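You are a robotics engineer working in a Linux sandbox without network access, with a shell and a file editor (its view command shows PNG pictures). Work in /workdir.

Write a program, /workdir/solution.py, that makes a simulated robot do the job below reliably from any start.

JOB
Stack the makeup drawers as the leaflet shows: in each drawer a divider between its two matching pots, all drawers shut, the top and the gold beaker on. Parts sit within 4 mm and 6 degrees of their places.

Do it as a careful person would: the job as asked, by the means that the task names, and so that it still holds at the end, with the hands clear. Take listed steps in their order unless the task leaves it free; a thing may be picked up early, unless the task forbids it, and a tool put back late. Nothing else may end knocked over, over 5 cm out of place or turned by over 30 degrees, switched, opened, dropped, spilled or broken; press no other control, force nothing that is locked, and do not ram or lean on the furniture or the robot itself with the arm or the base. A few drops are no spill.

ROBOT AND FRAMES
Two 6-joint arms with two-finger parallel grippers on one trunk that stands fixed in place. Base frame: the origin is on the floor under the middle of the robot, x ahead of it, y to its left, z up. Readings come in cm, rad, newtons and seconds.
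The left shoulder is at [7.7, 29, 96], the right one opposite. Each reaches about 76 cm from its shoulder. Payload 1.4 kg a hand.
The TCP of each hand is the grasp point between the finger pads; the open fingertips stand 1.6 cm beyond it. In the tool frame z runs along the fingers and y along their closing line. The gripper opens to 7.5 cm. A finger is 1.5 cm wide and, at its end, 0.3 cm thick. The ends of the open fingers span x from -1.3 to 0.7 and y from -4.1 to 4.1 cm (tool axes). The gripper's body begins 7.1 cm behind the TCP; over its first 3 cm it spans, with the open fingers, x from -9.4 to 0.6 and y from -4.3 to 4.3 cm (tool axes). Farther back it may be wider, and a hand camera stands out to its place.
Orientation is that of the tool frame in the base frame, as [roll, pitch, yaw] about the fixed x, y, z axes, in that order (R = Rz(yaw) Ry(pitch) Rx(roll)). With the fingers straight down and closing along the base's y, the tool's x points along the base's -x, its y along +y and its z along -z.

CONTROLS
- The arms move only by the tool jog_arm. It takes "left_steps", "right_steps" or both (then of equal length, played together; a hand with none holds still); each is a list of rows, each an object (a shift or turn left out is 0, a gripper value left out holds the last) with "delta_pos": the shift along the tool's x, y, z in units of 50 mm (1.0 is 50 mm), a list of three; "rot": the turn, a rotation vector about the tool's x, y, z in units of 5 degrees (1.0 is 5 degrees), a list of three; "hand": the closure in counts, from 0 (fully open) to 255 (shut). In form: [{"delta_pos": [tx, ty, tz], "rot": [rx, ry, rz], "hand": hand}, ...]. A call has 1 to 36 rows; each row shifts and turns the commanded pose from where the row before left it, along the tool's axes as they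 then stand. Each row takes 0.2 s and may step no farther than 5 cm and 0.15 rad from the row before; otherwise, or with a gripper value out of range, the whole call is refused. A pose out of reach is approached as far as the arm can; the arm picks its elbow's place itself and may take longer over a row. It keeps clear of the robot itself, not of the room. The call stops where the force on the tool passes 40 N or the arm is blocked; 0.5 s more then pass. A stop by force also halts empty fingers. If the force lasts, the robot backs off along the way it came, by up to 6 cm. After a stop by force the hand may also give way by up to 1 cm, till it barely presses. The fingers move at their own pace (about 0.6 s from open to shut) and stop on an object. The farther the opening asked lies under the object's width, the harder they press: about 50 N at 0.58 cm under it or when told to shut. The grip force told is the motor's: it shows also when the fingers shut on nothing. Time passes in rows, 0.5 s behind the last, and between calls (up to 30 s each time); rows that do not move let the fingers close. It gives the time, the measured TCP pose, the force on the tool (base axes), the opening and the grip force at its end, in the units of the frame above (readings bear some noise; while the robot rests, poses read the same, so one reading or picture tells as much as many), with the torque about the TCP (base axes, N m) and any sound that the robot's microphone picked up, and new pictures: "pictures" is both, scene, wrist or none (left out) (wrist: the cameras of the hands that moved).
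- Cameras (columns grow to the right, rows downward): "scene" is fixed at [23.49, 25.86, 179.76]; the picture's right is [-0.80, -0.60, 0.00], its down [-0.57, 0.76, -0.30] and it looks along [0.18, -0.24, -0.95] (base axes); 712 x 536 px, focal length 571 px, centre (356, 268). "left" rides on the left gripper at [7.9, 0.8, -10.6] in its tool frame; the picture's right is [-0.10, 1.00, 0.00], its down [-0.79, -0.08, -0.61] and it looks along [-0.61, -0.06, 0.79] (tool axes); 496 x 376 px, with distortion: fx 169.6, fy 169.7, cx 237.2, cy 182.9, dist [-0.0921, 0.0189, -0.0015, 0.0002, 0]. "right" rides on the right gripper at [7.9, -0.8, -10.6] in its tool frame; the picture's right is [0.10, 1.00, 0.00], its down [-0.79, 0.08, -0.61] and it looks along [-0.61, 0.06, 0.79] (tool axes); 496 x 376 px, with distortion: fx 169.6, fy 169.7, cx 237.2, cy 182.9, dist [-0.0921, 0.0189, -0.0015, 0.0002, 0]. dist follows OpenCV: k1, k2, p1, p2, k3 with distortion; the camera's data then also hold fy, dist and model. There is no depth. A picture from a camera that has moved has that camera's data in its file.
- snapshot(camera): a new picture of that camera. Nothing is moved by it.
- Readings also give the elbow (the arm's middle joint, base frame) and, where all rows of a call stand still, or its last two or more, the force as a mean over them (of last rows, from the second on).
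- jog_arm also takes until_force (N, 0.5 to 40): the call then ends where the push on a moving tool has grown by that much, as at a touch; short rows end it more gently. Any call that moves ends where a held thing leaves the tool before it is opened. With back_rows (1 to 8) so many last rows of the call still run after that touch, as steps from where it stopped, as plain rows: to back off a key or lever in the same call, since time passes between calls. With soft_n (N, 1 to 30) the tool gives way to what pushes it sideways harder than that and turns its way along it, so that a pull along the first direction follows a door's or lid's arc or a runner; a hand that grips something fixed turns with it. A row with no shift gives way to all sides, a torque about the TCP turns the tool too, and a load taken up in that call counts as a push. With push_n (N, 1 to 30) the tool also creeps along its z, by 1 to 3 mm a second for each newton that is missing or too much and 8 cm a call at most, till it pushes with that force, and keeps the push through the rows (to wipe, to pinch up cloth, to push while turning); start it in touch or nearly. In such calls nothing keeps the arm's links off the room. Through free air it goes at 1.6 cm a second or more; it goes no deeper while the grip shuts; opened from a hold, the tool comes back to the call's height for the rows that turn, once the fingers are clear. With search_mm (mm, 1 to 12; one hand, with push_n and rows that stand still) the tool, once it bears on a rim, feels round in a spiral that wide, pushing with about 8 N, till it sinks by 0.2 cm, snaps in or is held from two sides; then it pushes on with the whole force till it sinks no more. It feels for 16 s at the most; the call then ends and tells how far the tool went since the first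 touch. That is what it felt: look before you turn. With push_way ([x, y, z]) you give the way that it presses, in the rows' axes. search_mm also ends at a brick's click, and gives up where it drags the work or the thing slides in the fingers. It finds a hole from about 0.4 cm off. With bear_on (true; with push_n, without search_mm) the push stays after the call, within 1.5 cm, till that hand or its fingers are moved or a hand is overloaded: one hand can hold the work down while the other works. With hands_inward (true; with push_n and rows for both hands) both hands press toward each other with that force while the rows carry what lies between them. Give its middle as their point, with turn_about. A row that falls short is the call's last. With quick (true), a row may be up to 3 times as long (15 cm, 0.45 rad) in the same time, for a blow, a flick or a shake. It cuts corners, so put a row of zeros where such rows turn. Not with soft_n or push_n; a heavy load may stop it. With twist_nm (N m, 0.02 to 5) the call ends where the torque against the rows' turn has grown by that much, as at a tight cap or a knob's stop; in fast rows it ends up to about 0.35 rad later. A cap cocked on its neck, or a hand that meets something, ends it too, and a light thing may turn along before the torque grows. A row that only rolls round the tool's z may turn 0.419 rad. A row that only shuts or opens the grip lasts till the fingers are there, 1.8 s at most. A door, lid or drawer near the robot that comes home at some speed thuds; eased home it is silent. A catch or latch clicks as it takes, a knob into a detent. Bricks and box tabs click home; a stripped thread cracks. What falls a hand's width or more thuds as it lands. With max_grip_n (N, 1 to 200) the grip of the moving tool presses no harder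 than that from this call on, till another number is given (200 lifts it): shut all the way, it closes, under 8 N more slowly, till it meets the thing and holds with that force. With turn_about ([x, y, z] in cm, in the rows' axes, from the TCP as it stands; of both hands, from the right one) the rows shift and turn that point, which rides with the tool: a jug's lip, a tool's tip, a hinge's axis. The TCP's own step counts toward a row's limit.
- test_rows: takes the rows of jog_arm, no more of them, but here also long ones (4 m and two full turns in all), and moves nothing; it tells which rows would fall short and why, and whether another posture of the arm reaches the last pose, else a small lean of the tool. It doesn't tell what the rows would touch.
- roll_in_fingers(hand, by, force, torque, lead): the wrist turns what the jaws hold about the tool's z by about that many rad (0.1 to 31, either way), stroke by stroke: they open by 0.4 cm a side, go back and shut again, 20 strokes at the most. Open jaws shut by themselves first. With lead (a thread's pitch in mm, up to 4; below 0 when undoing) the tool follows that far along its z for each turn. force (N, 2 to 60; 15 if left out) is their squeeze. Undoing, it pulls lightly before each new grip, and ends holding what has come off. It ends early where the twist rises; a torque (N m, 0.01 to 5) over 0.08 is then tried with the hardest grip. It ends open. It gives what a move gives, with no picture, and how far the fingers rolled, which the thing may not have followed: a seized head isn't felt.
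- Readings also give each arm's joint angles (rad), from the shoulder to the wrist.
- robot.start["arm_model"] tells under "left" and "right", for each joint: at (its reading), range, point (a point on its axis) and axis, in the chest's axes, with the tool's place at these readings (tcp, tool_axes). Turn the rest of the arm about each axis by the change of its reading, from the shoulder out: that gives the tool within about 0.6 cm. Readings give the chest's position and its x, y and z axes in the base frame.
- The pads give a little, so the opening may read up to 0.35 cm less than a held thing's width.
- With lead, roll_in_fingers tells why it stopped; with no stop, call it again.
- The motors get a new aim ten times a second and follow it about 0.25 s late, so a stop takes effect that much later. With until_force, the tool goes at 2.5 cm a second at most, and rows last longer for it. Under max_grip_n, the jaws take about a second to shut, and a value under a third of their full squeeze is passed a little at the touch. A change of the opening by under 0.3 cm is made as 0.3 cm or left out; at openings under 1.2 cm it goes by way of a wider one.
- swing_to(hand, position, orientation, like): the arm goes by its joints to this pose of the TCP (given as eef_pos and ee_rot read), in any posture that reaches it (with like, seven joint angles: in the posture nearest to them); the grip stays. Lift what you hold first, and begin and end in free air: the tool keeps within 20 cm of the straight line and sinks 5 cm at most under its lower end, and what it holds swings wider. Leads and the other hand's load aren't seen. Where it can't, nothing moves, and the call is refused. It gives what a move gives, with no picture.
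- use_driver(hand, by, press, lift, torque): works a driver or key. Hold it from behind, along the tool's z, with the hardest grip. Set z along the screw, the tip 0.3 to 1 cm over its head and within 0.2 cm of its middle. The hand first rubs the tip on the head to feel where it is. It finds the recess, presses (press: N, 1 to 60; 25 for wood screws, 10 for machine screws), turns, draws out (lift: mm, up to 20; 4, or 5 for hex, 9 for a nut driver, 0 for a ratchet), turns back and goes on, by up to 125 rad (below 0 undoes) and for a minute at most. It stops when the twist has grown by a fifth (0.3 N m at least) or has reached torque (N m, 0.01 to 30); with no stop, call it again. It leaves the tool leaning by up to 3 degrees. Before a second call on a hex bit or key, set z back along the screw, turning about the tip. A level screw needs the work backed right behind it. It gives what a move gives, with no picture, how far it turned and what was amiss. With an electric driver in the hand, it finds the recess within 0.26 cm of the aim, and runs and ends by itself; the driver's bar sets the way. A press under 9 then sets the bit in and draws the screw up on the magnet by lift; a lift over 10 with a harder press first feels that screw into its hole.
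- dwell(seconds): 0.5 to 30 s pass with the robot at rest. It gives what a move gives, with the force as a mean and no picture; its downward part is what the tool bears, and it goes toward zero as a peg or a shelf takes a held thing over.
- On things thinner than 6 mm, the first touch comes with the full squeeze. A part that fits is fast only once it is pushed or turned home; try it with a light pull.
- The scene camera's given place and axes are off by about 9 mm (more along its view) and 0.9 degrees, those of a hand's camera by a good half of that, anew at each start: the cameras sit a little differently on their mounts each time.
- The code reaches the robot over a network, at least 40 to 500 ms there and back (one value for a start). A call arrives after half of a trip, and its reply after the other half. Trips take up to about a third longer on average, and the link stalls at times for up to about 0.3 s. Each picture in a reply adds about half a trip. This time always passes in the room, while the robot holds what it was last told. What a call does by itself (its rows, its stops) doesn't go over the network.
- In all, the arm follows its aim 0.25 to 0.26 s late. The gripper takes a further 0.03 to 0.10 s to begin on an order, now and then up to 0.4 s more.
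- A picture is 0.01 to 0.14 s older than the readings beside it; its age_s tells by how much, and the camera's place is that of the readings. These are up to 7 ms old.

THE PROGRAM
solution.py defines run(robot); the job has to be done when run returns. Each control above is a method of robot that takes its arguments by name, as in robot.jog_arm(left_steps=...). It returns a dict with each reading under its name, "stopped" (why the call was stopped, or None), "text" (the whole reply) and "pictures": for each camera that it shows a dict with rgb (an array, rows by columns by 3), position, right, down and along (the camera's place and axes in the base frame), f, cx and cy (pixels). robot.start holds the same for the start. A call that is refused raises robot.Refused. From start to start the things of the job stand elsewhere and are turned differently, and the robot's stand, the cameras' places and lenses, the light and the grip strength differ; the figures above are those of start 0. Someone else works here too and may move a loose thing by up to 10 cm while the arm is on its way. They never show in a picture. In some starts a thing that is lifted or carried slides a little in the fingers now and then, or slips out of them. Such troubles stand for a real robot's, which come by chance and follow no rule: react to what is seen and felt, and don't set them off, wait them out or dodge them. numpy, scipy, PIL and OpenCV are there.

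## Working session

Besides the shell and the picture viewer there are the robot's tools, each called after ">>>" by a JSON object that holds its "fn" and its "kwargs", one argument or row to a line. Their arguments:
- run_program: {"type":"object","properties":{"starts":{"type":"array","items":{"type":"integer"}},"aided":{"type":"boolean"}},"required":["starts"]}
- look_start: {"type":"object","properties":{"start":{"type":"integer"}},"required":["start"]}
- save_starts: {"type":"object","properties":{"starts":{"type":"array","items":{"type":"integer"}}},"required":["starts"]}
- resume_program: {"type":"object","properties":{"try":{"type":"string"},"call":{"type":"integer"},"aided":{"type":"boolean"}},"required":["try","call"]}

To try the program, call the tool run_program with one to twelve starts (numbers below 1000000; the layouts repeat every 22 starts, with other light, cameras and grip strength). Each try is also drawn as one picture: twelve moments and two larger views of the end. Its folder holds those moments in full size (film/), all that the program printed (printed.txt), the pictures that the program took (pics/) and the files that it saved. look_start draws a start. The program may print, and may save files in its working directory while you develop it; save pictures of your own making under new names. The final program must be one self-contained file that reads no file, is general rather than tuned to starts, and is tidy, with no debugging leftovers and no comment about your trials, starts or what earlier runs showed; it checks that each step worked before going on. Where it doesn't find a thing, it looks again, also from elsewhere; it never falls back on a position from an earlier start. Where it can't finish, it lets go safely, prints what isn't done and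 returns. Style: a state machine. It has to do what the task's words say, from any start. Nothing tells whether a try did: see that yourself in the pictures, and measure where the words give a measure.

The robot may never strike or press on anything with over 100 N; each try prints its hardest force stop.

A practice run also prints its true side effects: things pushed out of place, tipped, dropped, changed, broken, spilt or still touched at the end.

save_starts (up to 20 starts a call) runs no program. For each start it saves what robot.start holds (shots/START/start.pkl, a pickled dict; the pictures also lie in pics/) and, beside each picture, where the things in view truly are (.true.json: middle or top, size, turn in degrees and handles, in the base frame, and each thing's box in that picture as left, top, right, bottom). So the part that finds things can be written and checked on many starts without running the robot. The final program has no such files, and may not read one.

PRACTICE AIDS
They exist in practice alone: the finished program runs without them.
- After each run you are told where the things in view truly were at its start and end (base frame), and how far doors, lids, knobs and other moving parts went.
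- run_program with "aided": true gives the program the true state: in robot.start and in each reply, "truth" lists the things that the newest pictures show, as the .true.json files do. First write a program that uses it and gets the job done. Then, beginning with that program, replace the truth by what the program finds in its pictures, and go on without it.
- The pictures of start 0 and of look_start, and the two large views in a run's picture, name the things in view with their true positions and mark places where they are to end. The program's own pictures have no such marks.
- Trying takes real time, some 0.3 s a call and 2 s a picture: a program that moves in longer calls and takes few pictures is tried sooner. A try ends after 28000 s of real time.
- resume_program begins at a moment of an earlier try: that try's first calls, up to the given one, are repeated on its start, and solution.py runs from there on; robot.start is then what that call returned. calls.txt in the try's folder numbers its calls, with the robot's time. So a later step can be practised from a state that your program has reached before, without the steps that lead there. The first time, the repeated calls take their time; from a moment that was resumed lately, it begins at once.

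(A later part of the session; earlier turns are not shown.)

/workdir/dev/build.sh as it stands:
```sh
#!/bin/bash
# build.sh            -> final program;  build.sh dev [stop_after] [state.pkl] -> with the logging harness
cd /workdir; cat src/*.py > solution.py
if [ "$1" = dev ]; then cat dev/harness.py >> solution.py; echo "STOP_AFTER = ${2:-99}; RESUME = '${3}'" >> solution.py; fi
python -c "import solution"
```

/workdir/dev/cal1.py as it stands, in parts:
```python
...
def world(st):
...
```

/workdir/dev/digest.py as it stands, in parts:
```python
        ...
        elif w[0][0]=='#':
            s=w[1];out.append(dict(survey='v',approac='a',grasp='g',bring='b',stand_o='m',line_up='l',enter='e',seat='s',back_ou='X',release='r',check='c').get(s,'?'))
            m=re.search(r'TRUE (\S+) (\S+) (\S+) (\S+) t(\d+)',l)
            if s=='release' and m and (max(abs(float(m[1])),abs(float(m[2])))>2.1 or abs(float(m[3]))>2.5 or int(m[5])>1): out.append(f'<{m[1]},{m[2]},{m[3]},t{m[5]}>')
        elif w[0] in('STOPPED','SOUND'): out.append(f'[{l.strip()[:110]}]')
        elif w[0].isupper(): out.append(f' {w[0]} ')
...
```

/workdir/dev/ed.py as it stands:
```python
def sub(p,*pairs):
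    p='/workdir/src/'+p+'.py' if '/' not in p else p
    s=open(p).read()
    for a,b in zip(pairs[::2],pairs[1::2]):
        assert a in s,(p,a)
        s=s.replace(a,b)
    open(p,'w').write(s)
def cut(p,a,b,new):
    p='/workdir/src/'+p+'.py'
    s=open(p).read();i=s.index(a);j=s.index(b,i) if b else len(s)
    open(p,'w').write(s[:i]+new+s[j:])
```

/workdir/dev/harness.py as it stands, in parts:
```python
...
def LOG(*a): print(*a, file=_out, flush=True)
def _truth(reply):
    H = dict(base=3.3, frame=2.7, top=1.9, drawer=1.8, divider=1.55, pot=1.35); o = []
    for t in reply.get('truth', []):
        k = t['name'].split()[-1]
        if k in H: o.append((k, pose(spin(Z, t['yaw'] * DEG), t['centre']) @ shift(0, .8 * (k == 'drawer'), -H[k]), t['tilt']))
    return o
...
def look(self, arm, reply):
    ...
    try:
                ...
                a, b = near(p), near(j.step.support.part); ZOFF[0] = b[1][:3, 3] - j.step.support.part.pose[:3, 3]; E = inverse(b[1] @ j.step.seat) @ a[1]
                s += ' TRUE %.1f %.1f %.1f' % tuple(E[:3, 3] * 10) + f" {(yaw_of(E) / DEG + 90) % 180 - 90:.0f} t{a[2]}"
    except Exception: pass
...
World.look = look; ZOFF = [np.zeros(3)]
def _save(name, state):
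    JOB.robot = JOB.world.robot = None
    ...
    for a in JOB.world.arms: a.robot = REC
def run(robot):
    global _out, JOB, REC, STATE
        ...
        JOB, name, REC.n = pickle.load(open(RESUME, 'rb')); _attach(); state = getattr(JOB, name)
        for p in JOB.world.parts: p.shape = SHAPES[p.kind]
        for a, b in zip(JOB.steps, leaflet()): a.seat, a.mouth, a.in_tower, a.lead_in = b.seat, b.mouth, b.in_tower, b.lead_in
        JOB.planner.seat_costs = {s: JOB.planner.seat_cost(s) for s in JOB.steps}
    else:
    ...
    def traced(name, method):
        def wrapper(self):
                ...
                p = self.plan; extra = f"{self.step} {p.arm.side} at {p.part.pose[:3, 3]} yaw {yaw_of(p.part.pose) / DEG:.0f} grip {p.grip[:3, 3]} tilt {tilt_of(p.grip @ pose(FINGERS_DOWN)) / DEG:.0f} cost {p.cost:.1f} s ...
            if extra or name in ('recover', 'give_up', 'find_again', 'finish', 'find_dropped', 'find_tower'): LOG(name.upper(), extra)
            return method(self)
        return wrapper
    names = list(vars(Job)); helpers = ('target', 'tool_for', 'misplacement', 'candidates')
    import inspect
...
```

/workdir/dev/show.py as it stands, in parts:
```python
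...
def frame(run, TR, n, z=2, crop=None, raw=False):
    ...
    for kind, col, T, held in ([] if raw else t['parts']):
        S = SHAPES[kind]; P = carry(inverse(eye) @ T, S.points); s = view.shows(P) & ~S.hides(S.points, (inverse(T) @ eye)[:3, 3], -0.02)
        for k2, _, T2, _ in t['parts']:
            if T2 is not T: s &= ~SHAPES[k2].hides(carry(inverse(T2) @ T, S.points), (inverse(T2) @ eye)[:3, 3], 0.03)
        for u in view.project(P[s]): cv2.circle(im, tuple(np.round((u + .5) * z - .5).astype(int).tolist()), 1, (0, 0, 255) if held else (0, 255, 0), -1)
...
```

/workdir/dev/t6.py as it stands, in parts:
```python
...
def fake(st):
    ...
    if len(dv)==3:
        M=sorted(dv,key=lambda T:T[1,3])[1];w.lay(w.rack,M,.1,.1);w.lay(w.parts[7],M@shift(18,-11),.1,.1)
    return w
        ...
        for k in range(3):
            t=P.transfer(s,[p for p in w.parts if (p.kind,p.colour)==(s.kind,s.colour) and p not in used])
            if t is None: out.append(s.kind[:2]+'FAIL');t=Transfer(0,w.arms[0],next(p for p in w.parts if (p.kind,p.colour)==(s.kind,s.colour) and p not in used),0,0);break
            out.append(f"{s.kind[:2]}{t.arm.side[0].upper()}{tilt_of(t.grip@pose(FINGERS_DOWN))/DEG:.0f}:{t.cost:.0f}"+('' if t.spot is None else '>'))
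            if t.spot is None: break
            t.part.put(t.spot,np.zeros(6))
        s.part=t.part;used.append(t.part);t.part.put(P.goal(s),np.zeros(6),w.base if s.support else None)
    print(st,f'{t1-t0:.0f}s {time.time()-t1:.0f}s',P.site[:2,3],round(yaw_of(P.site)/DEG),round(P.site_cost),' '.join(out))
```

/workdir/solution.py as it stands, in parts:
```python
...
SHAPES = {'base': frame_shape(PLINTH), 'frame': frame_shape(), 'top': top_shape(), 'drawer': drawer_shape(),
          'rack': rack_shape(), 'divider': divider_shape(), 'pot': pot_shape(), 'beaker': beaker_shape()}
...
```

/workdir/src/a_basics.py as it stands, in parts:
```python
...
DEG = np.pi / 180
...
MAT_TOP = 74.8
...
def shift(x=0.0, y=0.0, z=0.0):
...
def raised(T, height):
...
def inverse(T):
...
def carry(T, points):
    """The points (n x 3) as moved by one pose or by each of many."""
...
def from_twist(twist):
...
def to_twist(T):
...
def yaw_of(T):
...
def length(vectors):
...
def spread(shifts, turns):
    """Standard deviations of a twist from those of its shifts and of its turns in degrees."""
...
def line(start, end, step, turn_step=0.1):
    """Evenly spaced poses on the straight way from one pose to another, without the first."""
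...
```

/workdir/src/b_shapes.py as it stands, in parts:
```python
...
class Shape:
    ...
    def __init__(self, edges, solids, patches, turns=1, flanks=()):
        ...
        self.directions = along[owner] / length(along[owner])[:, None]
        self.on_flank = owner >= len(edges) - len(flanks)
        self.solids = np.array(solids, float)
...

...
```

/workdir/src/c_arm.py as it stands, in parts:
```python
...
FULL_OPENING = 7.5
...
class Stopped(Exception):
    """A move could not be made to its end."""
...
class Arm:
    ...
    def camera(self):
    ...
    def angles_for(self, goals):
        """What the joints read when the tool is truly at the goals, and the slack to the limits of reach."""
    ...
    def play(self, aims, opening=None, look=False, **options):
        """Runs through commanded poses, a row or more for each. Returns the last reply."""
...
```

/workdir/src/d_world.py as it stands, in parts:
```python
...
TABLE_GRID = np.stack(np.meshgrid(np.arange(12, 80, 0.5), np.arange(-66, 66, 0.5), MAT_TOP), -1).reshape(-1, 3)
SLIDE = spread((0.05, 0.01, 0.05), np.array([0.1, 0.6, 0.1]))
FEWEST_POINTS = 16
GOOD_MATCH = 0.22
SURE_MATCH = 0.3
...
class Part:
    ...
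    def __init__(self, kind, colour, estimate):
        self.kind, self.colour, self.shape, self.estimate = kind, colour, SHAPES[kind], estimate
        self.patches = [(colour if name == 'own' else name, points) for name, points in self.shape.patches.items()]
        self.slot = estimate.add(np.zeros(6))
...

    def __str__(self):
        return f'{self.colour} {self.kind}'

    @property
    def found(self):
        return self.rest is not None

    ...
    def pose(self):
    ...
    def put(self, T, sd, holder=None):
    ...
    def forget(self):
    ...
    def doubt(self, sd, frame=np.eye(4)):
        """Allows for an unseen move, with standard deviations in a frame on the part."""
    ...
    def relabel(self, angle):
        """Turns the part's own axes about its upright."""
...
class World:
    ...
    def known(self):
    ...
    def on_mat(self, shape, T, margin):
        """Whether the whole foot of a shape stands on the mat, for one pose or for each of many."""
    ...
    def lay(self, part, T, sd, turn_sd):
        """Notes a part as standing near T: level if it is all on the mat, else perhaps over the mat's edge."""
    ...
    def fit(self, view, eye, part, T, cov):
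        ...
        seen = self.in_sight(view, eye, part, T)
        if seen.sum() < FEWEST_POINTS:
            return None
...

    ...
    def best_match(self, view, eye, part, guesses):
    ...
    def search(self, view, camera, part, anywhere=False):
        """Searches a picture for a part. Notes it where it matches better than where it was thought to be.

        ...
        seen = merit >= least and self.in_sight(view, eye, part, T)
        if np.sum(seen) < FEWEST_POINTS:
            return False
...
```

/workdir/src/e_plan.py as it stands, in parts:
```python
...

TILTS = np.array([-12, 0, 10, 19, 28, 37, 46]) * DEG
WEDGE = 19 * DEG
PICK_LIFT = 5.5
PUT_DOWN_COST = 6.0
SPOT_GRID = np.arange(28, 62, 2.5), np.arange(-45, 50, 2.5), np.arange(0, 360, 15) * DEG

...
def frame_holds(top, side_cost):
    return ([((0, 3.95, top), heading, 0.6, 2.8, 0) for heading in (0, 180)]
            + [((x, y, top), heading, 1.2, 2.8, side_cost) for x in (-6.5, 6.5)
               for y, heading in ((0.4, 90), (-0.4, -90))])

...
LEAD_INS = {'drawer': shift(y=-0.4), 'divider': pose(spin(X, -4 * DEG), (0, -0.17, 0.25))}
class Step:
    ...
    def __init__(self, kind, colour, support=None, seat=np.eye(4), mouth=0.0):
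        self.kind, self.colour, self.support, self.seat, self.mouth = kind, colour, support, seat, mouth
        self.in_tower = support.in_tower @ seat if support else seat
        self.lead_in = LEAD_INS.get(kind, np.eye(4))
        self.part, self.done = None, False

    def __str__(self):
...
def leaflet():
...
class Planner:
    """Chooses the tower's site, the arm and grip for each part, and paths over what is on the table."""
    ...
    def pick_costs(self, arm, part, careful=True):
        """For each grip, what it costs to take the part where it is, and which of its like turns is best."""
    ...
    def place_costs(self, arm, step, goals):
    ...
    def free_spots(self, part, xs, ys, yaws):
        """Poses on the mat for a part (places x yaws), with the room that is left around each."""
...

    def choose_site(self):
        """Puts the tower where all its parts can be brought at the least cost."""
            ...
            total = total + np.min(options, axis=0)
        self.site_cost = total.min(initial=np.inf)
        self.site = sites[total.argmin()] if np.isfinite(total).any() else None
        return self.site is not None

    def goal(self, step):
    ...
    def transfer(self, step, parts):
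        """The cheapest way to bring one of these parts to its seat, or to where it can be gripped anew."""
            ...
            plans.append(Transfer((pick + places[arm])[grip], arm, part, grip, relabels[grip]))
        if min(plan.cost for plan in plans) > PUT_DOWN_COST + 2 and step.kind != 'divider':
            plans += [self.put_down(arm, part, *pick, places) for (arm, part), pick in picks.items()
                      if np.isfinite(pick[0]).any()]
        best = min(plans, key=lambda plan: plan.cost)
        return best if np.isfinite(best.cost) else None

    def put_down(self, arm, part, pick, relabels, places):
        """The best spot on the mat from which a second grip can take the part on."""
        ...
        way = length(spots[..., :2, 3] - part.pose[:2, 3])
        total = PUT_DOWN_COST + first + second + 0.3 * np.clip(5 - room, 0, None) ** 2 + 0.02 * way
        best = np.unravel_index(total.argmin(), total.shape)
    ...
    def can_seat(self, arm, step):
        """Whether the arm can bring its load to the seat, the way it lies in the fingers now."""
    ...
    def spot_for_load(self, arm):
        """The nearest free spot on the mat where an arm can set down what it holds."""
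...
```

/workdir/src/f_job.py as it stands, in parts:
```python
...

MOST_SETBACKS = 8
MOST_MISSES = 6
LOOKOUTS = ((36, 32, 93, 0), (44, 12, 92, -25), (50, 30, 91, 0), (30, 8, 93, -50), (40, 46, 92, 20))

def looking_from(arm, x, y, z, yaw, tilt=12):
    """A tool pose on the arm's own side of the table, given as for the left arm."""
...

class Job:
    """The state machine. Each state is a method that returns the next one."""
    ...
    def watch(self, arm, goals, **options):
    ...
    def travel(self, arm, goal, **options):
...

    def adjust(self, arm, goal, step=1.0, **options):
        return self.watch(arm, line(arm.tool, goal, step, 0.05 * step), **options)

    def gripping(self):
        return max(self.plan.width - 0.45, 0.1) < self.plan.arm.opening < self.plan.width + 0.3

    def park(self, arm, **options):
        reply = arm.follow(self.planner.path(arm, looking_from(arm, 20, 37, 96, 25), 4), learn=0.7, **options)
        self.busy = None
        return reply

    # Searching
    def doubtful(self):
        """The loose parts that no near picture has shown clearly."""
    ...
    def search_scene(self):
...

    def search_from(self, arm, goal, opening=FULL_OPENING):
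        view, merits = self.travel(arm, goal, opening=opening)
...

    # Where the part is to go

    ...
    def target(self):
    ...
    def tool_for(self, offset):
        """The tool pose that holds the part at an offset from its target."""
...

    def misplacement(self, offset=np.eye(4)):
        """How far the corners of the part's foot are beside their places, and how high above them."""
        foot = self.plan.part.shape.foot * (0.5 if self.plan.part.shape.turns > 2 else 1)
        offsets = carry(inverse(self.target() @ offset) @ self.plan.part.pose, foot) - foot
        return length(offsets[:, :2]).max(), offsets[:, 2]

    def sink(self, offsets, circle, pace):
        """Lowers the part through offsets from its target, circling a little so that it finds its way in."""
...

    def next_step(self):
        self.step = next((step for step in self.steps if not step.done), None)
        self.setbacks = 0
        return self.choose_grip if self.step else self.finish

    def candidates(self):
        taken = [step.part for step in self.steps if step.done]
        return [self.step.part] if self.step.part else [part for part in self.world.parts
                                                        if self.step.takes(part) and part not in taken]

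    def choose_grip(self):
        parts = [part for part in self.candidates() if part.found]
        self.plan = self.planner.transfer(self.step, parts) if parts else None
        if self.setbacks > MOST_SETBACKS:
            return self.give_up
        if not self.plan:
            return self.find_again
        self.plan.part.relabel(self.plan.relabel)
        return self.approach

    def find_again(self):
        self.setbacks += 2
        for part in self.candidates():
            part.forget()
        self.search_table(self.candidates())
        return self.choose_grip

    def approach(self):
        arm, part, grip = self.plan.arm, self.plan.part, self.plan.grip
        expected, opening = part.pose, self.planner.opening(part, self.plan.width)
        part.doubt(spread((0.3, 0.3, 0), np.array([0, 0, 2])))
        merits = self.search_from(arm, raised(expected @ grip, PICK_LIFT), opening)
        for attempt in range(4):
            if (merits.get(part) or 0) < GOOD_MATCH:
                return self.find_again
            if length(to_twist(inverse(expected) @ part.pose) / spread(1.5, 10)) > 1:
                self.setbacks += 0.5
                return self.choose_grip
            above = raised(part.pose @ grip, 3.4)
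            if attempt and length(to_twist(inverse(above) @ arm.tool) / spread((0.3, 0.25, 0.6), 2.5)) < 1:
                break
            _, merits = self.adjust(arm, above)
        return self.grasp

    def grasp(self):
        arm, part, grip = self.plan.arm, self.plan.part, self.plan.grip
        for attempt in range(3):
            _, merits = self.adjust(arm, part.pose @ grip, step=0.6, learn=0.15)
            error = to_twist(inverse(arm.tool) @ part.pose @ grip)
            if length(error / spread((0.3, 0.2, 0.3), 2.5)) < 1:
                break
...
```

```bash
cd /workdir && cat > tmp/e.py <<'EOF'
exec(open('/workdir/dev/ed.py').read())
sub('b_shapes',"        self.on_flank =","        self.fewest = max(16, len(owner) // 10)\n        self.on_flank =")
sub('d_world',"FEWEST_POINTS = 16\n","","seen.sum() < FEWEST_POINTS","seen.sum() < shape.fewest","np.sum(seen) < FEWEST_POINTS","np.sum(seen) < part.shape.fewest")
sub('e_plan',"""        self.lead_in = LEAD_INS.get(kind, np.eye(4))
""","""        self.lead_in = LEAD_INS.get(kind, np.eye(4))
        self.leeway = {'drawer': 0.25, 'pot': 0.3}.get(kind, 0.6)
""")
cut('f_job',"    def adjust(self","    def gripping",'''    def adjust(self, arm, goal, step=1.0, **options):
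        if length(to_twist(inverse(arm.tool) @ goal) / spread(12, 35)) > 1:
            raise Stopped('too far for a straight move')
        return self.watch(arm, line(arm.tool, goal, step, 0.05 * step), **options)

    def rise(self, arm, height, **options):
        """Lifts the tool by this height, or by as much of it as the arm can reach."""
        goals = raised(arm.tool, np.linspace(0, height, 11))
        return self.adjust(arm, goals[max(np.sum(arm.angles_for(goals)[1] > 0) - 1, 0)], step=0.5, **options)

''')
cut('f_job',"    def search_from(self","    # Where the part is to go",'''    def search_in(self, arm, view, wanted=()):
        for part in self.doubtful():
            self.world.search(view, arm.camera, part, anywhere=part in wanted)

    def search_table(self, wanted):
        """Looks from more and more places until the wanted parts have been seen clearly."""
        self.search_scene()
        for lookouts, anywhere in ((LOOKOUTS[:2], ()), (LOOKOUTS[2:], wanted)):
            for arm, lookout in itertools.product(self.world.arms, lookouts):
                if set(wanted) & set(self.doubtful()):
                    view, _ = self.travel(arm, looking_from(arm, *lookout), opening=FULL_OPENING)
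                    self.search_in(arm, view, anywhere)

    def sight_part(self, move, goal, **options):
        """Moves, and finds the planned part anew. Tells whether it is where it was thought to be."""
        arm, part = self.plan.arm, self.plan.part
        expected, part.merit = part.pose, 0.0
        view, _ = move(arm, goal, **options)
        self.search_in(arm, view, [part])
        return part.found and part.merit > GOOD_MATCH and length(to_twist(inverse(expected) @ part.pose)
                                                                 / spread(1.5, 10 * part.shape.turns)) < 1

''')
cut('f_job',"    def misplacement(self","    def sink(",'''    def misplacement(self, offset=np.eye(4)):
        return misplacement(self.plan.part, self.target() @ offset)

''')
sub('f_job',"class Job:",'''def misplacement(part, place):
    """How far the corners of a part's foot are beside their places, and how high above them."""
    foot = part.shape.foot * (0.5 if part.shape.turns > 2 else 1)
    offsets = carry(inverse(place) @ part.pose, foot) - foot
    return length(offsets[:, :2]).max(), offsets[:, 2]


class Job:''',"MOST_SETBACKS = 8\nMOST_MISSES = 6\n","MOST_SETBACKS = 12\nMOST_MISSES = 5\n")
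cut('f_job',"    def next_step(self):","    def candidates",'''    def next_step(self):
        self.step = next((step for step in self.steps if not step.done), None)
        self.setbacks = 0
        if not self.step:
            return self.finish
        if self.step.kind in ('frame', 'top'):
            drawer = [step for step in self.steps if step.done and step.kind == 'drawer'][-1]
            if misplacement(drawer.part, self.planner.goal(drawer))[0] > drawer.leeway + 0.1:
                self.step, drawer.done = drawer, False
        return self.choose_grip

''')
cut('f_job',"    def choose_grip(self):","def run(robot)",'''    def choose_grip(self):
        if self.setbacks > MOST_SETBACKS:
            return self.give_up
        if not self.step.support and self.setbacks and self.world.base.found:
            self.planner.choose_site()
        parts = [part for part in self.candidates() if part.found]
        self.plan = self.planner.transfer(self.step, parts) if parts else None
        if not self.plan:
            return self.find_again
        self.plan.part.relabel(self.plan.relabel)
        return self.approach

    def find_again(self):
        self.setbacks += 3
        for part in self.candidates():
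            part.forget()
        self.search_table(self.candidates())
        return self.choose_grip

    def approach(self):
        arm, part, grip = self.plan.arm, self.plan.part, self.plan.grip
        part.doubt(spread((0.3, 0.3, 0), np.array([0, 0, 2])))
        there = self.sight_part(self.travel, raised(part.pose @ grip, PICK_LIFT),
                                opening=self.planner.opening(part, self.plan.width))
        for attempt in range(4):
            if not there:
                self.setbacks += 0.5
                return self.choose_grip if part.merit > GOOD_MATCH else self.find_again
            above = raised(part.pose @ grip, 3.4)
            if attempt and length(to_twist(inverse(above) @ arm.tool) / spread((0.3, 0.25, 0.6), 2.5)) < 1:
                break
            there = self.sight_part(self.adjust, above)
        return self.grasp if there else self.recover

    def grasp(self):
        arm, part, grip = self.plan.arm, self.plan.part, self.plan.grip
        for _ in range(3):
            _, merits = self.adjust(arm, part.pose @ grip, step=0.6, learn=0.15)
            error = to_twist(inverse(arm.tool) @ part.pose @ grip)
            if merits.get(part) is not None and merits[part] < GOOD_MATCH or length(error / spread(1.5, 15)) > 1:
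                return self.recover
            if length(error / spread((0.3, 0.2, 0.3), 2.5)) < 1:
                break
        else:
            return self.recover
        arm.grip(0, max_grip_n=self.plan.squeeze)
        if not self.gripping():
            arm.grip(self.planner.opening(part, self.plan.width))
            return self.recover
        # The pads centre the part between them, and leave its place along them as it is.
        error = to_twist(inverse(arm.tool) @ part.pose @ grip)
        part.put(arm.tool @ from_twist(error * (1, 0, 1, 0, 1, 0)) @ inverse(grip), np.zeros(6), arm)
        part.doubt(spread((0.1, 0.07, 0.1), 1), grip)
        arm.held, self.step.part, self.empty_sag, self.misses = part, part, arm.sag, 0
        beside, heights = self.misplacement()
        if self.step.kind == 'drawer' and not self.onto_mat and beside < 4 and heights.max() < 0.4:
            return self.slide_shut
        self.rise(arm, 3.5, learn=0.85)
        return self.bring

    def bring(self):
        arm = self.plan.arm
        if self.onto_mat:
            self.travel(arm, self.tool_for(shift(z=2)))
            return self.stand_on_mat
        if not self.planner.can_seat(arm, self.step):
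            return self.set_aside
        support = self.step.support.part
        self.world.base.doubt(spread((0.1, 0.1, 0), np.array([0, 0, 0.5])))
        support.doubt(spread((0.02, 0.06, 0), np.array([0, 0, 0.2])))
        _, merits = self.travel(arm, self.tool_for(raised(self.step.lead_in, self.step.hover)))
        return self.line_up if (merits.get(support) or 0) > GOOD_MATCH else self.find_tower

    def set_aside(self):
        """Takes the load to a free spot on the mat, where it can be gripped anew."""
        self.setbacks += 2
        self.plan.spot = self.planner.spot_for_load(self.plan.arm)
        return self.let_go if self.plan.spot is None else self.bring

    def find_tower(self):
        arm, base = self.plan.arm, self.world.base
        self.setbacks += 2
        if self.setbacks > MOST_SETBACKS:
            return self.give_up
        base.doubt(spread((0.7, 0.7, 0), np.array([0, 0, 4])))
        view, merits = self.rise(arm, 5)
        if (merits.get(self.step.support.part) or 0) < SURE_MATCH:
            base.merit = 0.0
            self.world.search(view, arm.camera, base)
        return self.bring

    def stand_on_mat(self):
        self.adjust(self.plan.arm, self.tool_for(shift(z=0.9)), step=0.5)
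        self.sink([shift(z=-0.6)], 0, 0.15)
        return self.release

    def lead_in(self):
        """How the part is held as it meets its seat. A divider's length is seen poorly, so retries vary it."""
        return shift(y=(0, -0.25, 0.2)[self.misses % 3] * (self.step.kind == 'divider')) @ self.step.lead_in

    def line_up(self):
        above = raised(self.lead_in(), self.step.mouth + 0.55)
        for attempt in range(5):
            if not self.planner.can_seat(self.plan.arm, self.step):
                self.rise(self.plan.arm, 2)
                return self.set_aside
            self.adjust(self.plan.arm, self.tool_for(above), step=0.5)
            beside, heights = self.misplacement(above)
            if beside < 0.12 + 0.02 * attempt and np.abs(heights).max() < 0.35:
                break
        return self.enter

    def enter(self):
        step, height = self.step, max(self.step.mouth - 1.3, -0.4)
        way = [raised(self.lead_in(), height)]
        if step.kind == 'divider':
            # The low end slides up to the drawer's back wall, which then guides the other end in.
            inside = raised(self.lead_in(), step.mouth - 0.5)
            way = [inside, shift(y=0.35) @ inside, shift(0, 0.12, step.mouth - 0.7), shift(z=height)]
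        reached = self.sink(way, 0.1 + 0.025 * self.misses, 0.09)
        return self.seat if reached < max(height + 0.65, 0.35) else self.back_out

    def seat(self):
        offset = self.step.lead_in if self.step.kind == 'drawer' else np.eye(4)
        for press in (0.3, 0.8, 1.5):
            if self.misplacement()[1].max() < 0.2:
                break
            self.sink([raised(offset, -press)], 0.08 * press, 0.25)
        if self.misplacement()[1].max() > 0.3:
            return self.back_out
        return self.slide_shut if self.step.kind == 'drawer' else self.release

    def slide_shut(self):
        for press in (0.15, 0.35):
            self.adjust(self.plan.arm, self.tool_for(shift(0, press, -0.05)), step=0.15, learn=0)
            if (inverse(self.target()) @ self.plan.part.pose)[1, 3] > -0.1:
                break
        return self.release

    def back_out(self):
        self.misses += 1
        self.rise(self.plan.arm, self.step.mouth + 1.0 - self.misplacement()[1].min(), learn=0)
        return self.line_up if self.misses < MOST_MISSES else self.set_aside

    def release(self):
        arm, part = self.plan.arm, self.plan.part
        resting = part.pose
        arm.held, arm.sag = None, self.empty_sag
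        part.put(resting, spread(0.12, 1.2), None if self.onto_mat else self.world.base)
        arm.grip(self.plan.width + 1.1)
        part.merit = 0.0
        self.rise(arm, 4, learn=0.7)
        return self.finish if self.giving_up else self.check

    def check(self):
        step, part = self.step, self.plan.part
        if part.merit < SURE_MATCH:
            part.doubt(spread(0.5, 4))
            self.rise(self.plan.arm, 2)
        if part.merit < GOOD_MATCH:
            return self.find_again
        beside, heights = self.misplacement()
        if self.plan.spot is not None or step.support and (beside > step.leeway or np.abs(heights).max() > 0.35):
            self.setbacks += 1
            return self.choose_grip
        if step.support:
            part.put(self.target(), spread((0.05, 0.05, 0.02), np.array([0.1, 0.1, 0.3])), self.world.base)
        step.done = True
        return self.next_step

    def recover(self):
        """Backs off after a stop or a failed grip, and goes on from what the hand still holds."""
        arm = self.busy
        self.setbacks += 1
        if arm and arm.held and not self.gripping():
            return self.find_dropped
        if self.setbacks > MOST_SETBACKS + 4:
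            return self.let_go if arm and arm.held else self.report
        if arm:
            self.rise(arm, 4, learn=0)
        if self.giving_up or self.setbacks > MOST_SETBACKS:
            return self.give_up
        return self.bring if arm and arm.held else self.choose_grip if self.step else self.survey

    def find_dropped(self):
        arm, part = self.plan.arm, self.plan.part
        arm.held, arm.sag = None, self.empty_sag
        part.forget()
        view, _ = self.rise(arm, 5, opening=self.plan.width + 1.1)
        if not self.onto_mat:
            merit, T = self.world.best_match(view, arm.camera()[0], part, [self.target()])
            if merit > SURE_MATCH:
                part.put(T, spread(0.12, 1.2), self.world.base)
                return self.check
        self.search_in(arm, view, [part])
        return self.choose_grip

    def give_up(self):
        self.giving_up = True
        return self.set_aside if self.busy and self.busy.held else self.finish

    def let_go(self):
        """The last resort: lowers the load until it is borne, and opens the hand."""
        arm, self.giving_up = self.plan.arm, True
        part, arm.held = arm.held, None
        try:
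            arm.play(line(arm.aim, raised(arm.aim, MAT_TOP - 1 - part.pose[2, 3]), 0.5), until_force=6)
        except Stopped:
            pass
        part.forget()
        arm.grip(self.plan.width + 1.1)
        self.rise(arm, 5)
        return self.finish

    def finish(self):
        if self.busy:
            self.park(self.busy)
        return self.report

    def report(self):
        undone = [str(step) for step in self.steps if not step.done]
        if undone:
            print('Not done:', undone[0])


''')
sub('e_plan',"""        self.site_cost = total.min(initial=np.inf)
        self.site = sites[total.argmin()] if np.isfinite(total).any() else None
""","""        self.site_cost = total.min(initial=np.inf)
        if np.isfinite(total).any():
            self.site = sites[total.argmin()]
""")
sub('/workdir/dev/harness.py',"helpers = ('target', 'tool_for', 'misplacement', 'candidates')","helpers = ('target', 'tool_for', 'misplacement', 'candidates', 'lead_in')",
"'find_dropped', 'find_tower')","'find_dropped', 'find_tower', 'set_aside', 'let_go')",
"        for p in JOB.world.parts: p.shape = SHAPES[p.kind]","        for p in JOB.world.parts: p.shape = SHAPES[p.kind.replace('rack', 'bare rack')]",
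"a.seat, a.mouth, a.in_tower, a.lead_in = b.seat, b.mouth, b.in_tower, b.lead_in","a.seat, a.mouth, a.in_tower, a.lead_in, a.leeway = b.seat, b.mouth, b.in_tower, b.lead_in, b.leeway",
"def _save(","_init = Stopped.__init__\nStopped.__init__ = lambda s, *a: (_init(s, *a), LOG('   RAISED', str(a[0])[:40]))[0]\ndef _save(",
"SHAPES[k", "SHAPES[k" ) if 0 else None
s=open('/workdir/dev/harness.py').read()
for a,b in [("'misplacement', 'candidates')","'misplacement', 'candidates', 'lead_in')"),("'find_dropped', 'find_tower')","'find_dropped', 'find_tower', 'set_aside', 'let_go')"),
("p.shape = SHAPES[p.kind]","p.shape = SHAPES[p.kind.replace('rack', 'bare rack')]"),("a.in_tower, a.lead_in = b.seat, b.mouth, b.in_tower, b.lead_in","a.in_tower, a.lead_in, a.leeway = b.seat, b.mouth, b.in_tower, b.lead_in, b.leeway"),
("def _save(","_init = Stopped.__init__\nStopped.__init__ = lambda s, *a: (_init(s, *a), LOG('   RAISED', str(a[0])[:40]))[0]\ndef _save("),("pot=1.35); o","pot=1.35, beaker=3.5); o"),("(yaw_of(E) / DEG + 90) % 180 - 90","yaw_of(E) / DEG")]:
    assert a in s,a
    s=s.replace(a,b)
open('/workdir/dev/harness.py','w').write(s)
s=open('/workdir/dev/digest.py').read().replace("release='r',","release='r',slide_s='p',").replace("('STOPPED','SOUND')","('STOPPED','SOUND','RAISED')").replace(">2.1 or abs",">3.1 or abs");open('/workdir/dev/digest.py','w').write(s)
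s=open('/workdir/dev/show.py').read().replace("S = SHAPES[kind];","S = SHAPES[kind.replace('rack','bare rack')];").replace("~SHAPES[k2]","~SHAPES[k2.replace('rack','bare rack')]");open('/workdir/dev/show.py','w').write(s)
s=open('/workdir/dev/t6.py').read().replace("w.lay(w.rack,M,.1,.1);","w.lay(w.rack,M,.1,.1);w.rack.shape=SHAPES['bare rack'];[w.lay(p,p.pose,.1,.1) for p in w.parts[-3:]];");open('/workdir/dev/t6.py','w').write(s)
EOF
python tmp/e.py && dev/build.sh dev && cd dev && python t6.py | cut -c1-200
```

```text
0 3s 2s [40.5 -2. ] -90 7 baR28:1 drL10:0 diR10:0 poR10:0 poR19:0 frL19:0 drL10:0 diR10:0 poR10:0 poR10:0 frL28:1 drL19:1 diR19:0 poR19:0 poR19:0 toL28:1 beR28:0
1 3s 2s [46.5 -4. ] -90 19 baR28:3 drL19:1 diR19:0 poR19:0 poR10:0 frL28:1 drL28:1 diR19:0 poR19:0 poR10:0 frL10:3 drL28:2 diR19:0 poR28:1 poR19:0 toL37:1 beR28:0
2 3s 2s [42.  0.] -105 16 baR28:7> baL19:0 drL10:0 diR19:0 poR19:0 poR10:0 frR19:0 drL10:0 diR19:0 poR19:0 poR10:0 frL28:1 drL19:1 diR19:0 poR19:1 poR19:0 toL28:1 beR28:0
3 3s 3s [51. 18.] -165 17 baL28:0 drL19:0 diL28:1 poL19:0 poL10:0 frL19:0 drL19:0 diL37:1 poL19:0 poL19:0 frL10:1 drL19:0 diFAIL poL19:1 poL28:2 toL37:2 beL46:2
4 3s 2s [42. -2.] -75 14 baR28:1 drL10:0 diR10:0 poR10:0 poR10:0 frL28:1 drL19:0 diR10:0 poR19:0 poR10:0 frR10:4 drL19:1 diR19:0 poR28:1 poR19:1 toL28:0 beR28:0
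5 3s 3s [42. -2.] -90 18 baL37:8> baR19:0 drL10:0 diR19:0 poR10:0 poR10:0 frR19:0 drL19:0 diR19:0 poR19:0 poR10:0 frL28:1 drL19:1 diR19:0 poR19:0 poR19:0 toL28:1 beR28:0
6 3s 2s [45. -2.] -105 20 baR37:8> baR19:0 drL10:0 diR19:0 poR19:0 poR10:0 frR19:0 drL19:0 diR19:0 poR19:0 poR10:0 frL28:1 drL28:1 diR19:0 poR28:1 poR19:0 toL28:1 beR28:1
7 3s 2s [37.5 -6. ] -105 7 baR10:0 drL10:0 diR10:0 poR10:0 poR10:0 frR19:0 drL10:0 diR10:0 poR10:0 poR10:0 frL10:0 drL19:0 diR10:0 poR10:0 poR10:0 toL19:0 beR19:0
8 3s 2s [46.5  0. ] -105 22 baL46:8> baR19:0 drL10:0 diR19:0 poR19:1 poR10:0 frL10:1 drL19:0 diR28:0 poR28:1 poR19:0 frL28:1 drL28:1 diR28:1 poR28:1 poR19:0 toL28:1 beR37:1
9 3s 2s [45. -2.] -105 14 baR28:2 drL10:0 diR19:0 poR19:0 poR10:0 frL10:0 drL19:0 diR19:0 poR19:0 poR10:0 frL37:1 drL28:1 diR19:0 poR28:1 poR19:0 toL37:1 beR28:1
10 3s 2s [ 43.5 -10. ] -180 25 baR10:2 drL28:1 diR19:3 poR10:0 poR10:0 frL19:2 drL19:7> drR19:0 diR19:3 poR10:0 poR10:0 frL46:3 drL37:1 diR19:3 poR19:0 poR10:0 toL37:2 beR19:0
11 2s 2s [40.5  8. ] -180 20 baL10:0 drL10:0 diL37:3 poL10:0 poR19:0 frL10:0 drL10:0 diR28:3 poL19:0 poR19:0 frL28:1 drL10:0 diR28:3 poL19:0 poR28:2 toL37:1 beR37:2
12 2s 2s [45. -6.] -90 22 baR37:3 drL19:1 diR19:0 poR10:0 poR10:0 frR19:1 drL28:1 diR19:0 poR19:0 poR10:0 frL46:10> frL46:2 drL37:2 diR19:0 poR19:0 poR19:0 toL37:1 beR28:0
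13 2s 2s [48. -2.] -105 20 baR46:2 drL19:1 diR19:0 poR19:1 poR10:0 frR28:1 drL28:1 diR28:0 poR28:1 poR19:0 frL28:1 drL28:3 diR28:1 poR28:1 poR19:0 toL37:1 beR37:1
14 3s 2s [46.5 -2. ] -105 16 baR28:2 drL19:0 diR19:0 poR19:0 poR10:0 frL19:0 drL19:1 diR19:0 poR28:1 poR10:0 frL37:1 drL28:1 diR28:0 poR28:1 poR19:0 toL28:1 beR37:1
15 2s 2s [49.5 -6. ] -105 39 baFAIL drL37:2 diR19:0 poR19:0 poR10:0 frL37:3 drL37:2 diR19:0 poR28:1 poR19:0 frL10:7> frL28:1 drL46:4 diR28:0 poR28:1 poR19:0 toL37:2 beR37:1
16 3s 3s [40.5 -2. ] 0 20 baR28:0 drL19:1 diR10:0 poR10:0 poR10:0 frL10:0 drL28:1 diR10:0 poR10:0 poR10:0 frL28:7> frL19:0 drL28:3 diR19:0 poR10:0 poR19:0 toL28:0 beR19:0
17 2s 2s [45. -4.] -165 26 baR37:1 drL19:0 diR10:1 poR19:0 poR10:0 frL10:0 drL19:2 diR10:2 poR19:0 poR10:0 frL37:1 drL28:1 diR28:3 poR28:1 poR19:0 toL28:1 beR28:1
18 3s 2s [39. -6.] -90 8 baR19:2 drL10:0 diR10:0 poR10:0 poR10:0 frL28:1 drL19:0 diR10:0 poR10:0 poR10:0 frL10:1 drL19:1 diR10:0 poR19:0 poR10:0 toL28:0 beR19:0
19 3s 2s [42. -2.] -90 8 baL19:0 drL10:0 diR19:0 poR10:0 poR10:0 frL19:0 drL19:0 diR19:0 poR19:0 poR10:0 frL37:1 drL19:0 diR19:0 poR19:0 poR19:0 toL37:1 beR28:0
20 3s 2s [43.5 -4. ] -180 23 baR37:4 drL19:0 diR10:3 poR10:0 poR10:0 frL28:1 drL19:1 diR19:3 poR19:0 poR10:0 frL37:1 drL28:1 diR19:3 poR19:0 poR19:0 toL37:1 beR28:1
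21 3s 2s [45. -2.] -90 9 baR37:2 drL19:0 diR19:0 poR19:0 poR10:0 frR19:1 drL19:0 diR19:0 poR19:0 poR10:0 frL28:1 drL28:1 diR19:0 poR28:1 poR19:0 toL28:1 beR28:0
```

```bash
cd /workdir/dev && cat > t8.py <<'EOF'
from t6 import *
ims=[]
for st in map(int,sys.argv[1:]):
    w=fake(st);P=Planner(w,leaflet());P.choose_site();im=np.full((330,560,3),255,np.uint8);px=lambda p:np.int32(np.c_[280-p[:,1]*4.2,330-(p[:,0]-5)*4.2])
    g=TABLE_GRID[::3];im[tuple(px(g[w.on_mat(SHAPES['pot'],pose(place=g),-1.8)]).T[::-1])]=(150,200,150)
    for S,T,c in [(p.shape,p.pose,(0,0,0)) for p in w.known()]+[(SHAPES['base'],P.site,(0,0,255))]:
        cv2.polylines(im,[px(carry(T,S.foot))],True,c)
        if S.turns==1: cv2.circle(im,tuple(px(carry(T,np.array([[0,-4.,0]])))[0].tolist()),3,c,-1)
    for p in w.known():
        if p.shape.turns==1: cv2.putText(im,p.kind[:2],tuple(px(p.pose[None,:3,3])[0].tolist()),0,.4,(255,0,0))
    for a in w.arms: cv2.circle(im,tuple(px(a.linkage.foot[None])[0].tolist()),210,(200,150,0))
    cv2.putText(im,str(st),(5,20),0,.7,(0,0,0));ims.append(im)
    print(st,w.base.pose[:2,3],round(yaw_of(w.base.pose)/DEG),[(P.pick_costs(a,w.base,c)[0].min()) for a in w.arms for c in (0,1)])
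cv2.imwrite('../tmp/s.png',np.vstack([np.hstack(ims[i:i+2]) for i in range(0,len(ims),2)]))
EOF
python t8.py 3 15 10 16 17 20
```

```text
3 [60.6 17.8] 160 [np.float64(0.0003596502688394355), np.float64(0.0003596502688394355), np.float64(inf), np.float64(inf)]
15 [66.8 -3.8] 2 [np.float64(inf), np.float64(inf), np.float64(inf), np.float64(inf)]
10 [ 50.9 -14.5] 87 [np.float64(0.05133514167383725), np.float64(0.05133514167383725), np.float64(0.00766068082128977), np.float64(0.00766068082128977)]
16 [56.1 -3.3] 59 [np.float64(0.0004036501352149971), np.float64(0.0004036501352149971), np.float64(0.026475117703564113), np.float64(0.026475117703564113)]
17 [58.7  0.4] -153 [np.float64(0.028288542455238777), np.float64(0.032690467757997506), np.float64(1.7304804940204296e-05), np.float64(1.7304804940204296e-05)]
20 [60.1 -1.8] 51 [np.float64(0.00021425244086047669), np.float64(0.00021425244086047669), np.float64(0.013051393206555172), np.float64(0.013051393206555172)]
```

View /workdir/tmp/s.png

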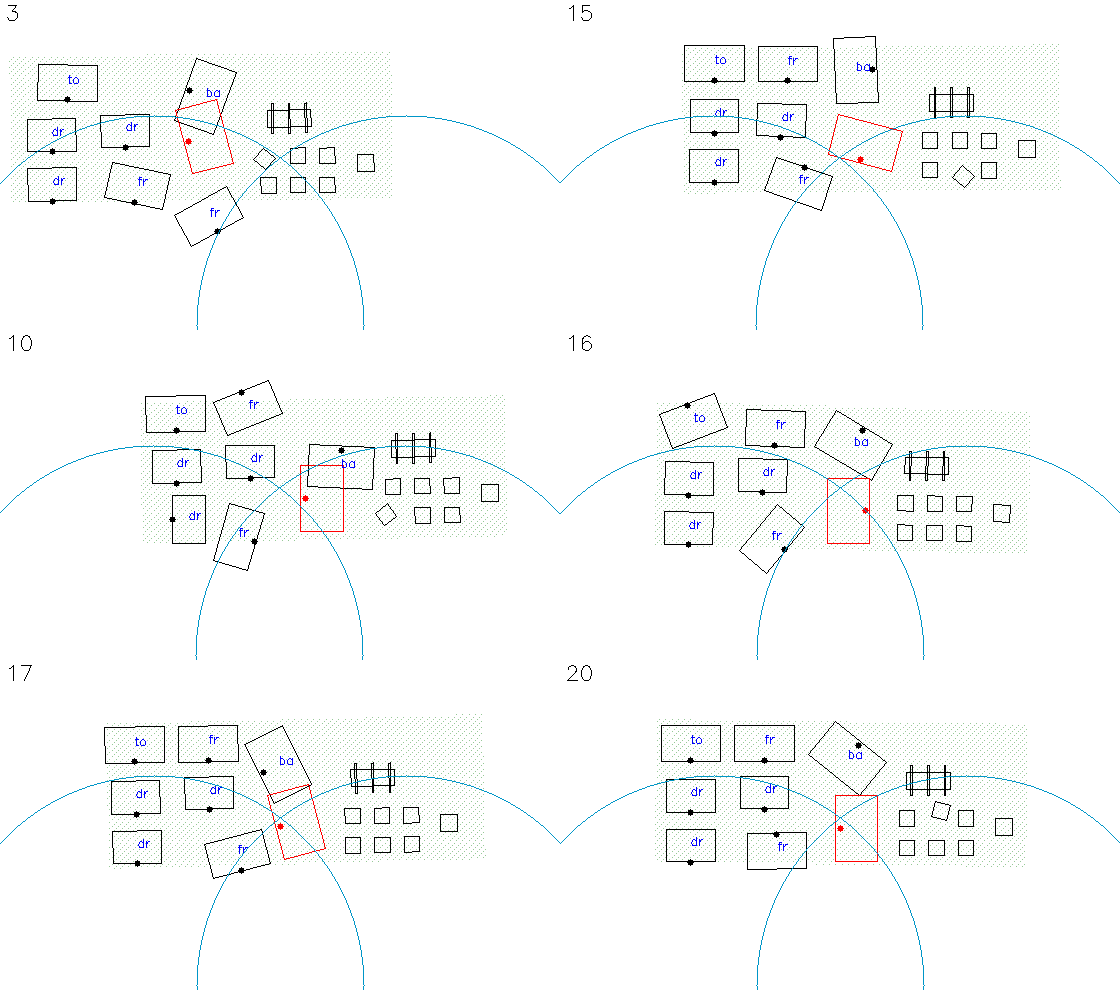

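```bash
cd /workdir && cat > tmp/e.py <<'EOF'
exec(open('/workdir/dev/ed.py').read())
sub('e_plan',"[-12, 0, 10, 19, 28, 37, 46]","[-12, 0, 10, 19, 28, 37, 46, 55]",
"""    return ([((0, 3.95, top), heading, 0.6, 2.8, 0) for heading in (0, 180)]
""","""    return ([((0, 3.95, top), heading, 0.6, 2.8, 0) for heading in (0, 180)]
            + [((x, 3.95, top), heading, 0.6, 2.8, 2.5) for x, heading in ((3.5, 0), (-3.5, 180))]
""",
"        self.leeway = ","        self.put_down_cost = 25 if kind == 'divider' else 6\n        self.leeway = ","PUT_DOWN_COST = 6.0\n","")
cut('e_plan',"    def choose_site(self):","        self.site_cost =",'''    def rough_cost(self, steps, parts, sites):
        """The least cost of sharing out like parts among their seats, for each site of the tower."""
        costs = {}
        for step in steps:
            places = {arm: self.place_costs(arm, step, sites @ step.in_tower) for arm in self.world.arms}
            indirect = [place.min(-1) + 1.5 * step.put_down_cost for place in places.values()]
            for part in parts:
                direct = [(place + self.pick_costs(arm, part, not step.support)[0]).min(-1)
                          for arm, place in places.items()]
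                costs[step, part] = np.min(direct + indirect, axis=0)
        return np.min([sum(costs[pair] for pair in zip(steps, order)) for order in itertools.permutations(parts)], 0)

    def choose_site(self):
        """Puts the tower where all its parts can be brought at the least cost."""
        sites, room = self.free_spots(self.world.base, np.arange(30, 56, 1.5), np.arange(-20, 22, 2.0),
                                      np.arange(-180, 180, 15) * DEG)
        sites, room = sites[room > 1.2], room[room > 1.2]
        total = 0.7 * np.clip(6 - room, 0, None) ** 2 + 3 * (1 + sites[:, 1, 0])
        for name in dict.fromkeys(step.name for step in self.steps):
            hopeful = total < total.min(initial=np.inf) + 25
            total, sites = total[hopeful], sites[hopeful]
            total = total + self.rough_cost([step for step in self.steps if step.name == name],
                                            [part for part in self.world.known() if part.name == name], sites)
''')
cut('e_plan',"        best = min(plans, key","    def put_down",'''        later = [other for other in self.steps if other.name == step.name and other is not step and not other.done]
        rest = {part: self.rough_cost(later, [other for other in parts if other is not part], self.world.base.pose)
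                for part in parts}
        best = min(plans, key=lambda plan: plan.cost + min(rest[plan.part], 99))
        return best if np.isfinite(best.cost) else None

''')
sub('e_plan',"""> PUT_DOWN_COST + 2 and step.kind != 'divider':
            plans += [self.put_down(arm, part, *pick, places)""","""> step.put_down_cost + 2:
            plans += [self.put_down(step, arm, part, *pick, places)""","def put_down(self, arm,","def put_down(self, step, arm,","total = PUT_DOWN_COST +","total = step.put_down_cost +",
"""    def __str__(self):
        return f'{self.colour} {self.kind} at {self.in_tower[2, 3]:.0f} cm'

    def takes(self, part):
        return (part.kind, part.colour) == (self.kind, self.colour)
""","""    def __str__(self):
        return f'{self.name} at {self.in_tower[2, 3]:.0f} cm'
""","        self.kind, self.colour, self.support, self.seat, self.mouth = kind, colour, support, seat, mouth\n","        self.kind, self.name, self.support, self.seat, self.mouth = kind, f'{colour} {kind}', support, seat, mouth\n")
sub('d_world',"""    def __str__(self):
        return f'{self.colour} {self.kind}'

""","","        self.patches = [(colour","        self.name = f'{colour} {kind}'\n        self.patches = [(colour")
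sub('f_job',"self.step.takes(part)","part.name == self.step.name")
s=open('/workdir/dev/t6.py').read().replace("(p.kind,p.colour)==(s.kind,s.colour)","p.name==s.name").replace("s.part=t.part;","s.part=t.part;s.done=True;").replace("str(p)","p.name");open('/workdir/dev/t6.py','w').write(s)
EOF
python tmp/e.py && dev/build.sh dev && cd dev && python t6.py | sed -E 's/ (po|di|dr|fr|to|be)[LR][0-9]+:[01]\b//g' | cut -c1-200
```

```text
0 4s 2s [40.5 -2. ] -90 6 baR28:1
1 4s 2s [46.5 -4. ] -90 16 baR28:3 frL10:2 drL28:2
2 4s 3s [42.  0.] -105 16 baR28:7> baL19:0
3 3s 4s [51. 18.] -165 15 baL28:0 diR28:26> diR28:26> diR28:26> toL37:2 beL46:2
4 4s 3s [43.5 -2. ] -105 10 baR28:1 frL12:3
5 4s 3s [42. -2.] -90 17 baL37:8> baR19:0
6 3s 3s [45. -2.] -105 19 baR37:8> baR19:0
7 5s 3s [30. -6.] -90 6 baR10:0
8 4s 3s [42. -2.] -75 20 baL46:8> baR19:0
9 4s 3s [45. -2.] -105 13 baR28:2
10 4s 3s [ 43.5 -10. ] -165 22 baR10:2 drL19:7> frL37:9> drL37:2 diR10:2
11 3s 3s [39.  8.] -105 17 baL10:0
12 3s 2s [45. -6.] -90 21 baR37:3 frL46:10> frL46:2 drL37:2
13 3s 3s [46.5 -2. ] -105 18 baR46:2 frR37:2 drL28:2
14 4s 3s [46.5 -2. ] -105 15 baR28:2
15 4s 3s [46.5 -8. ] -75 30 baL55:5 frR10:3 frL46:2 drL37:2 toL55:7
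16 4s 3s [40.5 -2. ] 0 16 baR28:0 frL28:7> drL28:3
17 3s 3s [45. -6.] -90 23 baR37:1 drL28:2
18 4s 3s [39. -6.] -90 8 baR19:2
19 4s 3s [42. -2.] -90 8 baL19:0
20 4s 3s [43.5 -4. ] -180 23 baR37:4 diR19:3 diR10:3 diR19:3
21 4s 3s [45. -2.] -90 9 baR37:2
```

```bash
cd /workdir/dev && cat > t9.py <<'EOF'
from t6 import *
w=fake(3);steps=leaflet();P=Planner(w,steps);P.choose_site();w.base.put(P.site,np.zeros(6));steps[0].part=w.base
s=steps[2];steps[1].part=w.parts[4];w.parts[4].put(P.goal(steps[1]),np.zeros(6),w.base)
print(P.seat_costs[s]);L,R=w.arms
print('place',P.place_costs(L,s,P.goal(s)),P.place_costs(R,s,P.goal(s)))
D=w.parts[-3:]
for p in D: print(p.pose[:2,3],P.pick_costs(L,p)[0],P.pick_costs(L,p,False)[0])
for k in range(3):
    t=P.transfer(s,D);print(t.cost,t.part.pose[:2,3],t.spot is not None and (t.spot[:2,3],yaw_of(t.spot)/DEG))
    if t.spot is None: break
    t.part.put(t.spot,np.zeros(6))
EOF
python t9.py
```

```text
[3.9  2.9  2.53 2.55 2.9  3.59 4.62  inf 1.4  0.4  0.03 0.05 0.4  1.09 2.12 4.47]
place [5.22  inf  inf  inf  inf  inf  inf  inf  inf 0.48 0.03 0.05 0.4  1.09 2.12 4.47] [inf inf inf inf inf inf inf inf inf inf inf inf inf inf inf inf]
[55.4  1.8] [ inf  inf  inf  inf 0.41 0.04  inf  inf  inf  inf  inf  inf 0.41 0.04  inf  inf] [ inf  inf  inf  inf 0.41 0.04 0.03 0.03  inf  inf  inf  inf 0.41 0.04 0.03 0.03]
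[55.4 -2.2] [ inf  inf  inf  inf  inf 0.07  inf  inf  inf  inf  inf  inf  inf 0.07  inf  inf] [ inf  inf  inf  inf  inf 0.07 0.04 0.03  inf  inf  inf  inf  inf 0.07 0.04 0.03]
[55.5 -6.2] [inf inf inf inf inf inf inf inf inf inf inf inf inf inf inf inf] [ inf  inf  inf  inf  inf  inf 0.05 0.04  inf  inf  inf  inf  inf  inf 0.05 0.04]
0.8106821244861075 [55.4  1.8] False
```

```bash
cd /workdir/dev && sed -i "s/('' if t.spot is None else '>')/('' if t.spot is None else f'>{t.part.pose[:2,3].round()}{t.spot[:2,3].round()}')/" t6.py && python t6.py 3
```

```text
3 4s 4s [51. 18.] -165 15 baL28:0 drL19:0 diL28:1 poL19:0 poL10:0 frL19:0 drL19:0 diL37:1 poL19:0 poL10:0 frL10:1 drL19:0 diR28:26>[56. -6.][48.  2.] diR28:26>[48.  2.][48.  2.] diR28:26>[48.  2.][48.  2.] poL28:1 poL19:0 toL37:2 beL46:2
```

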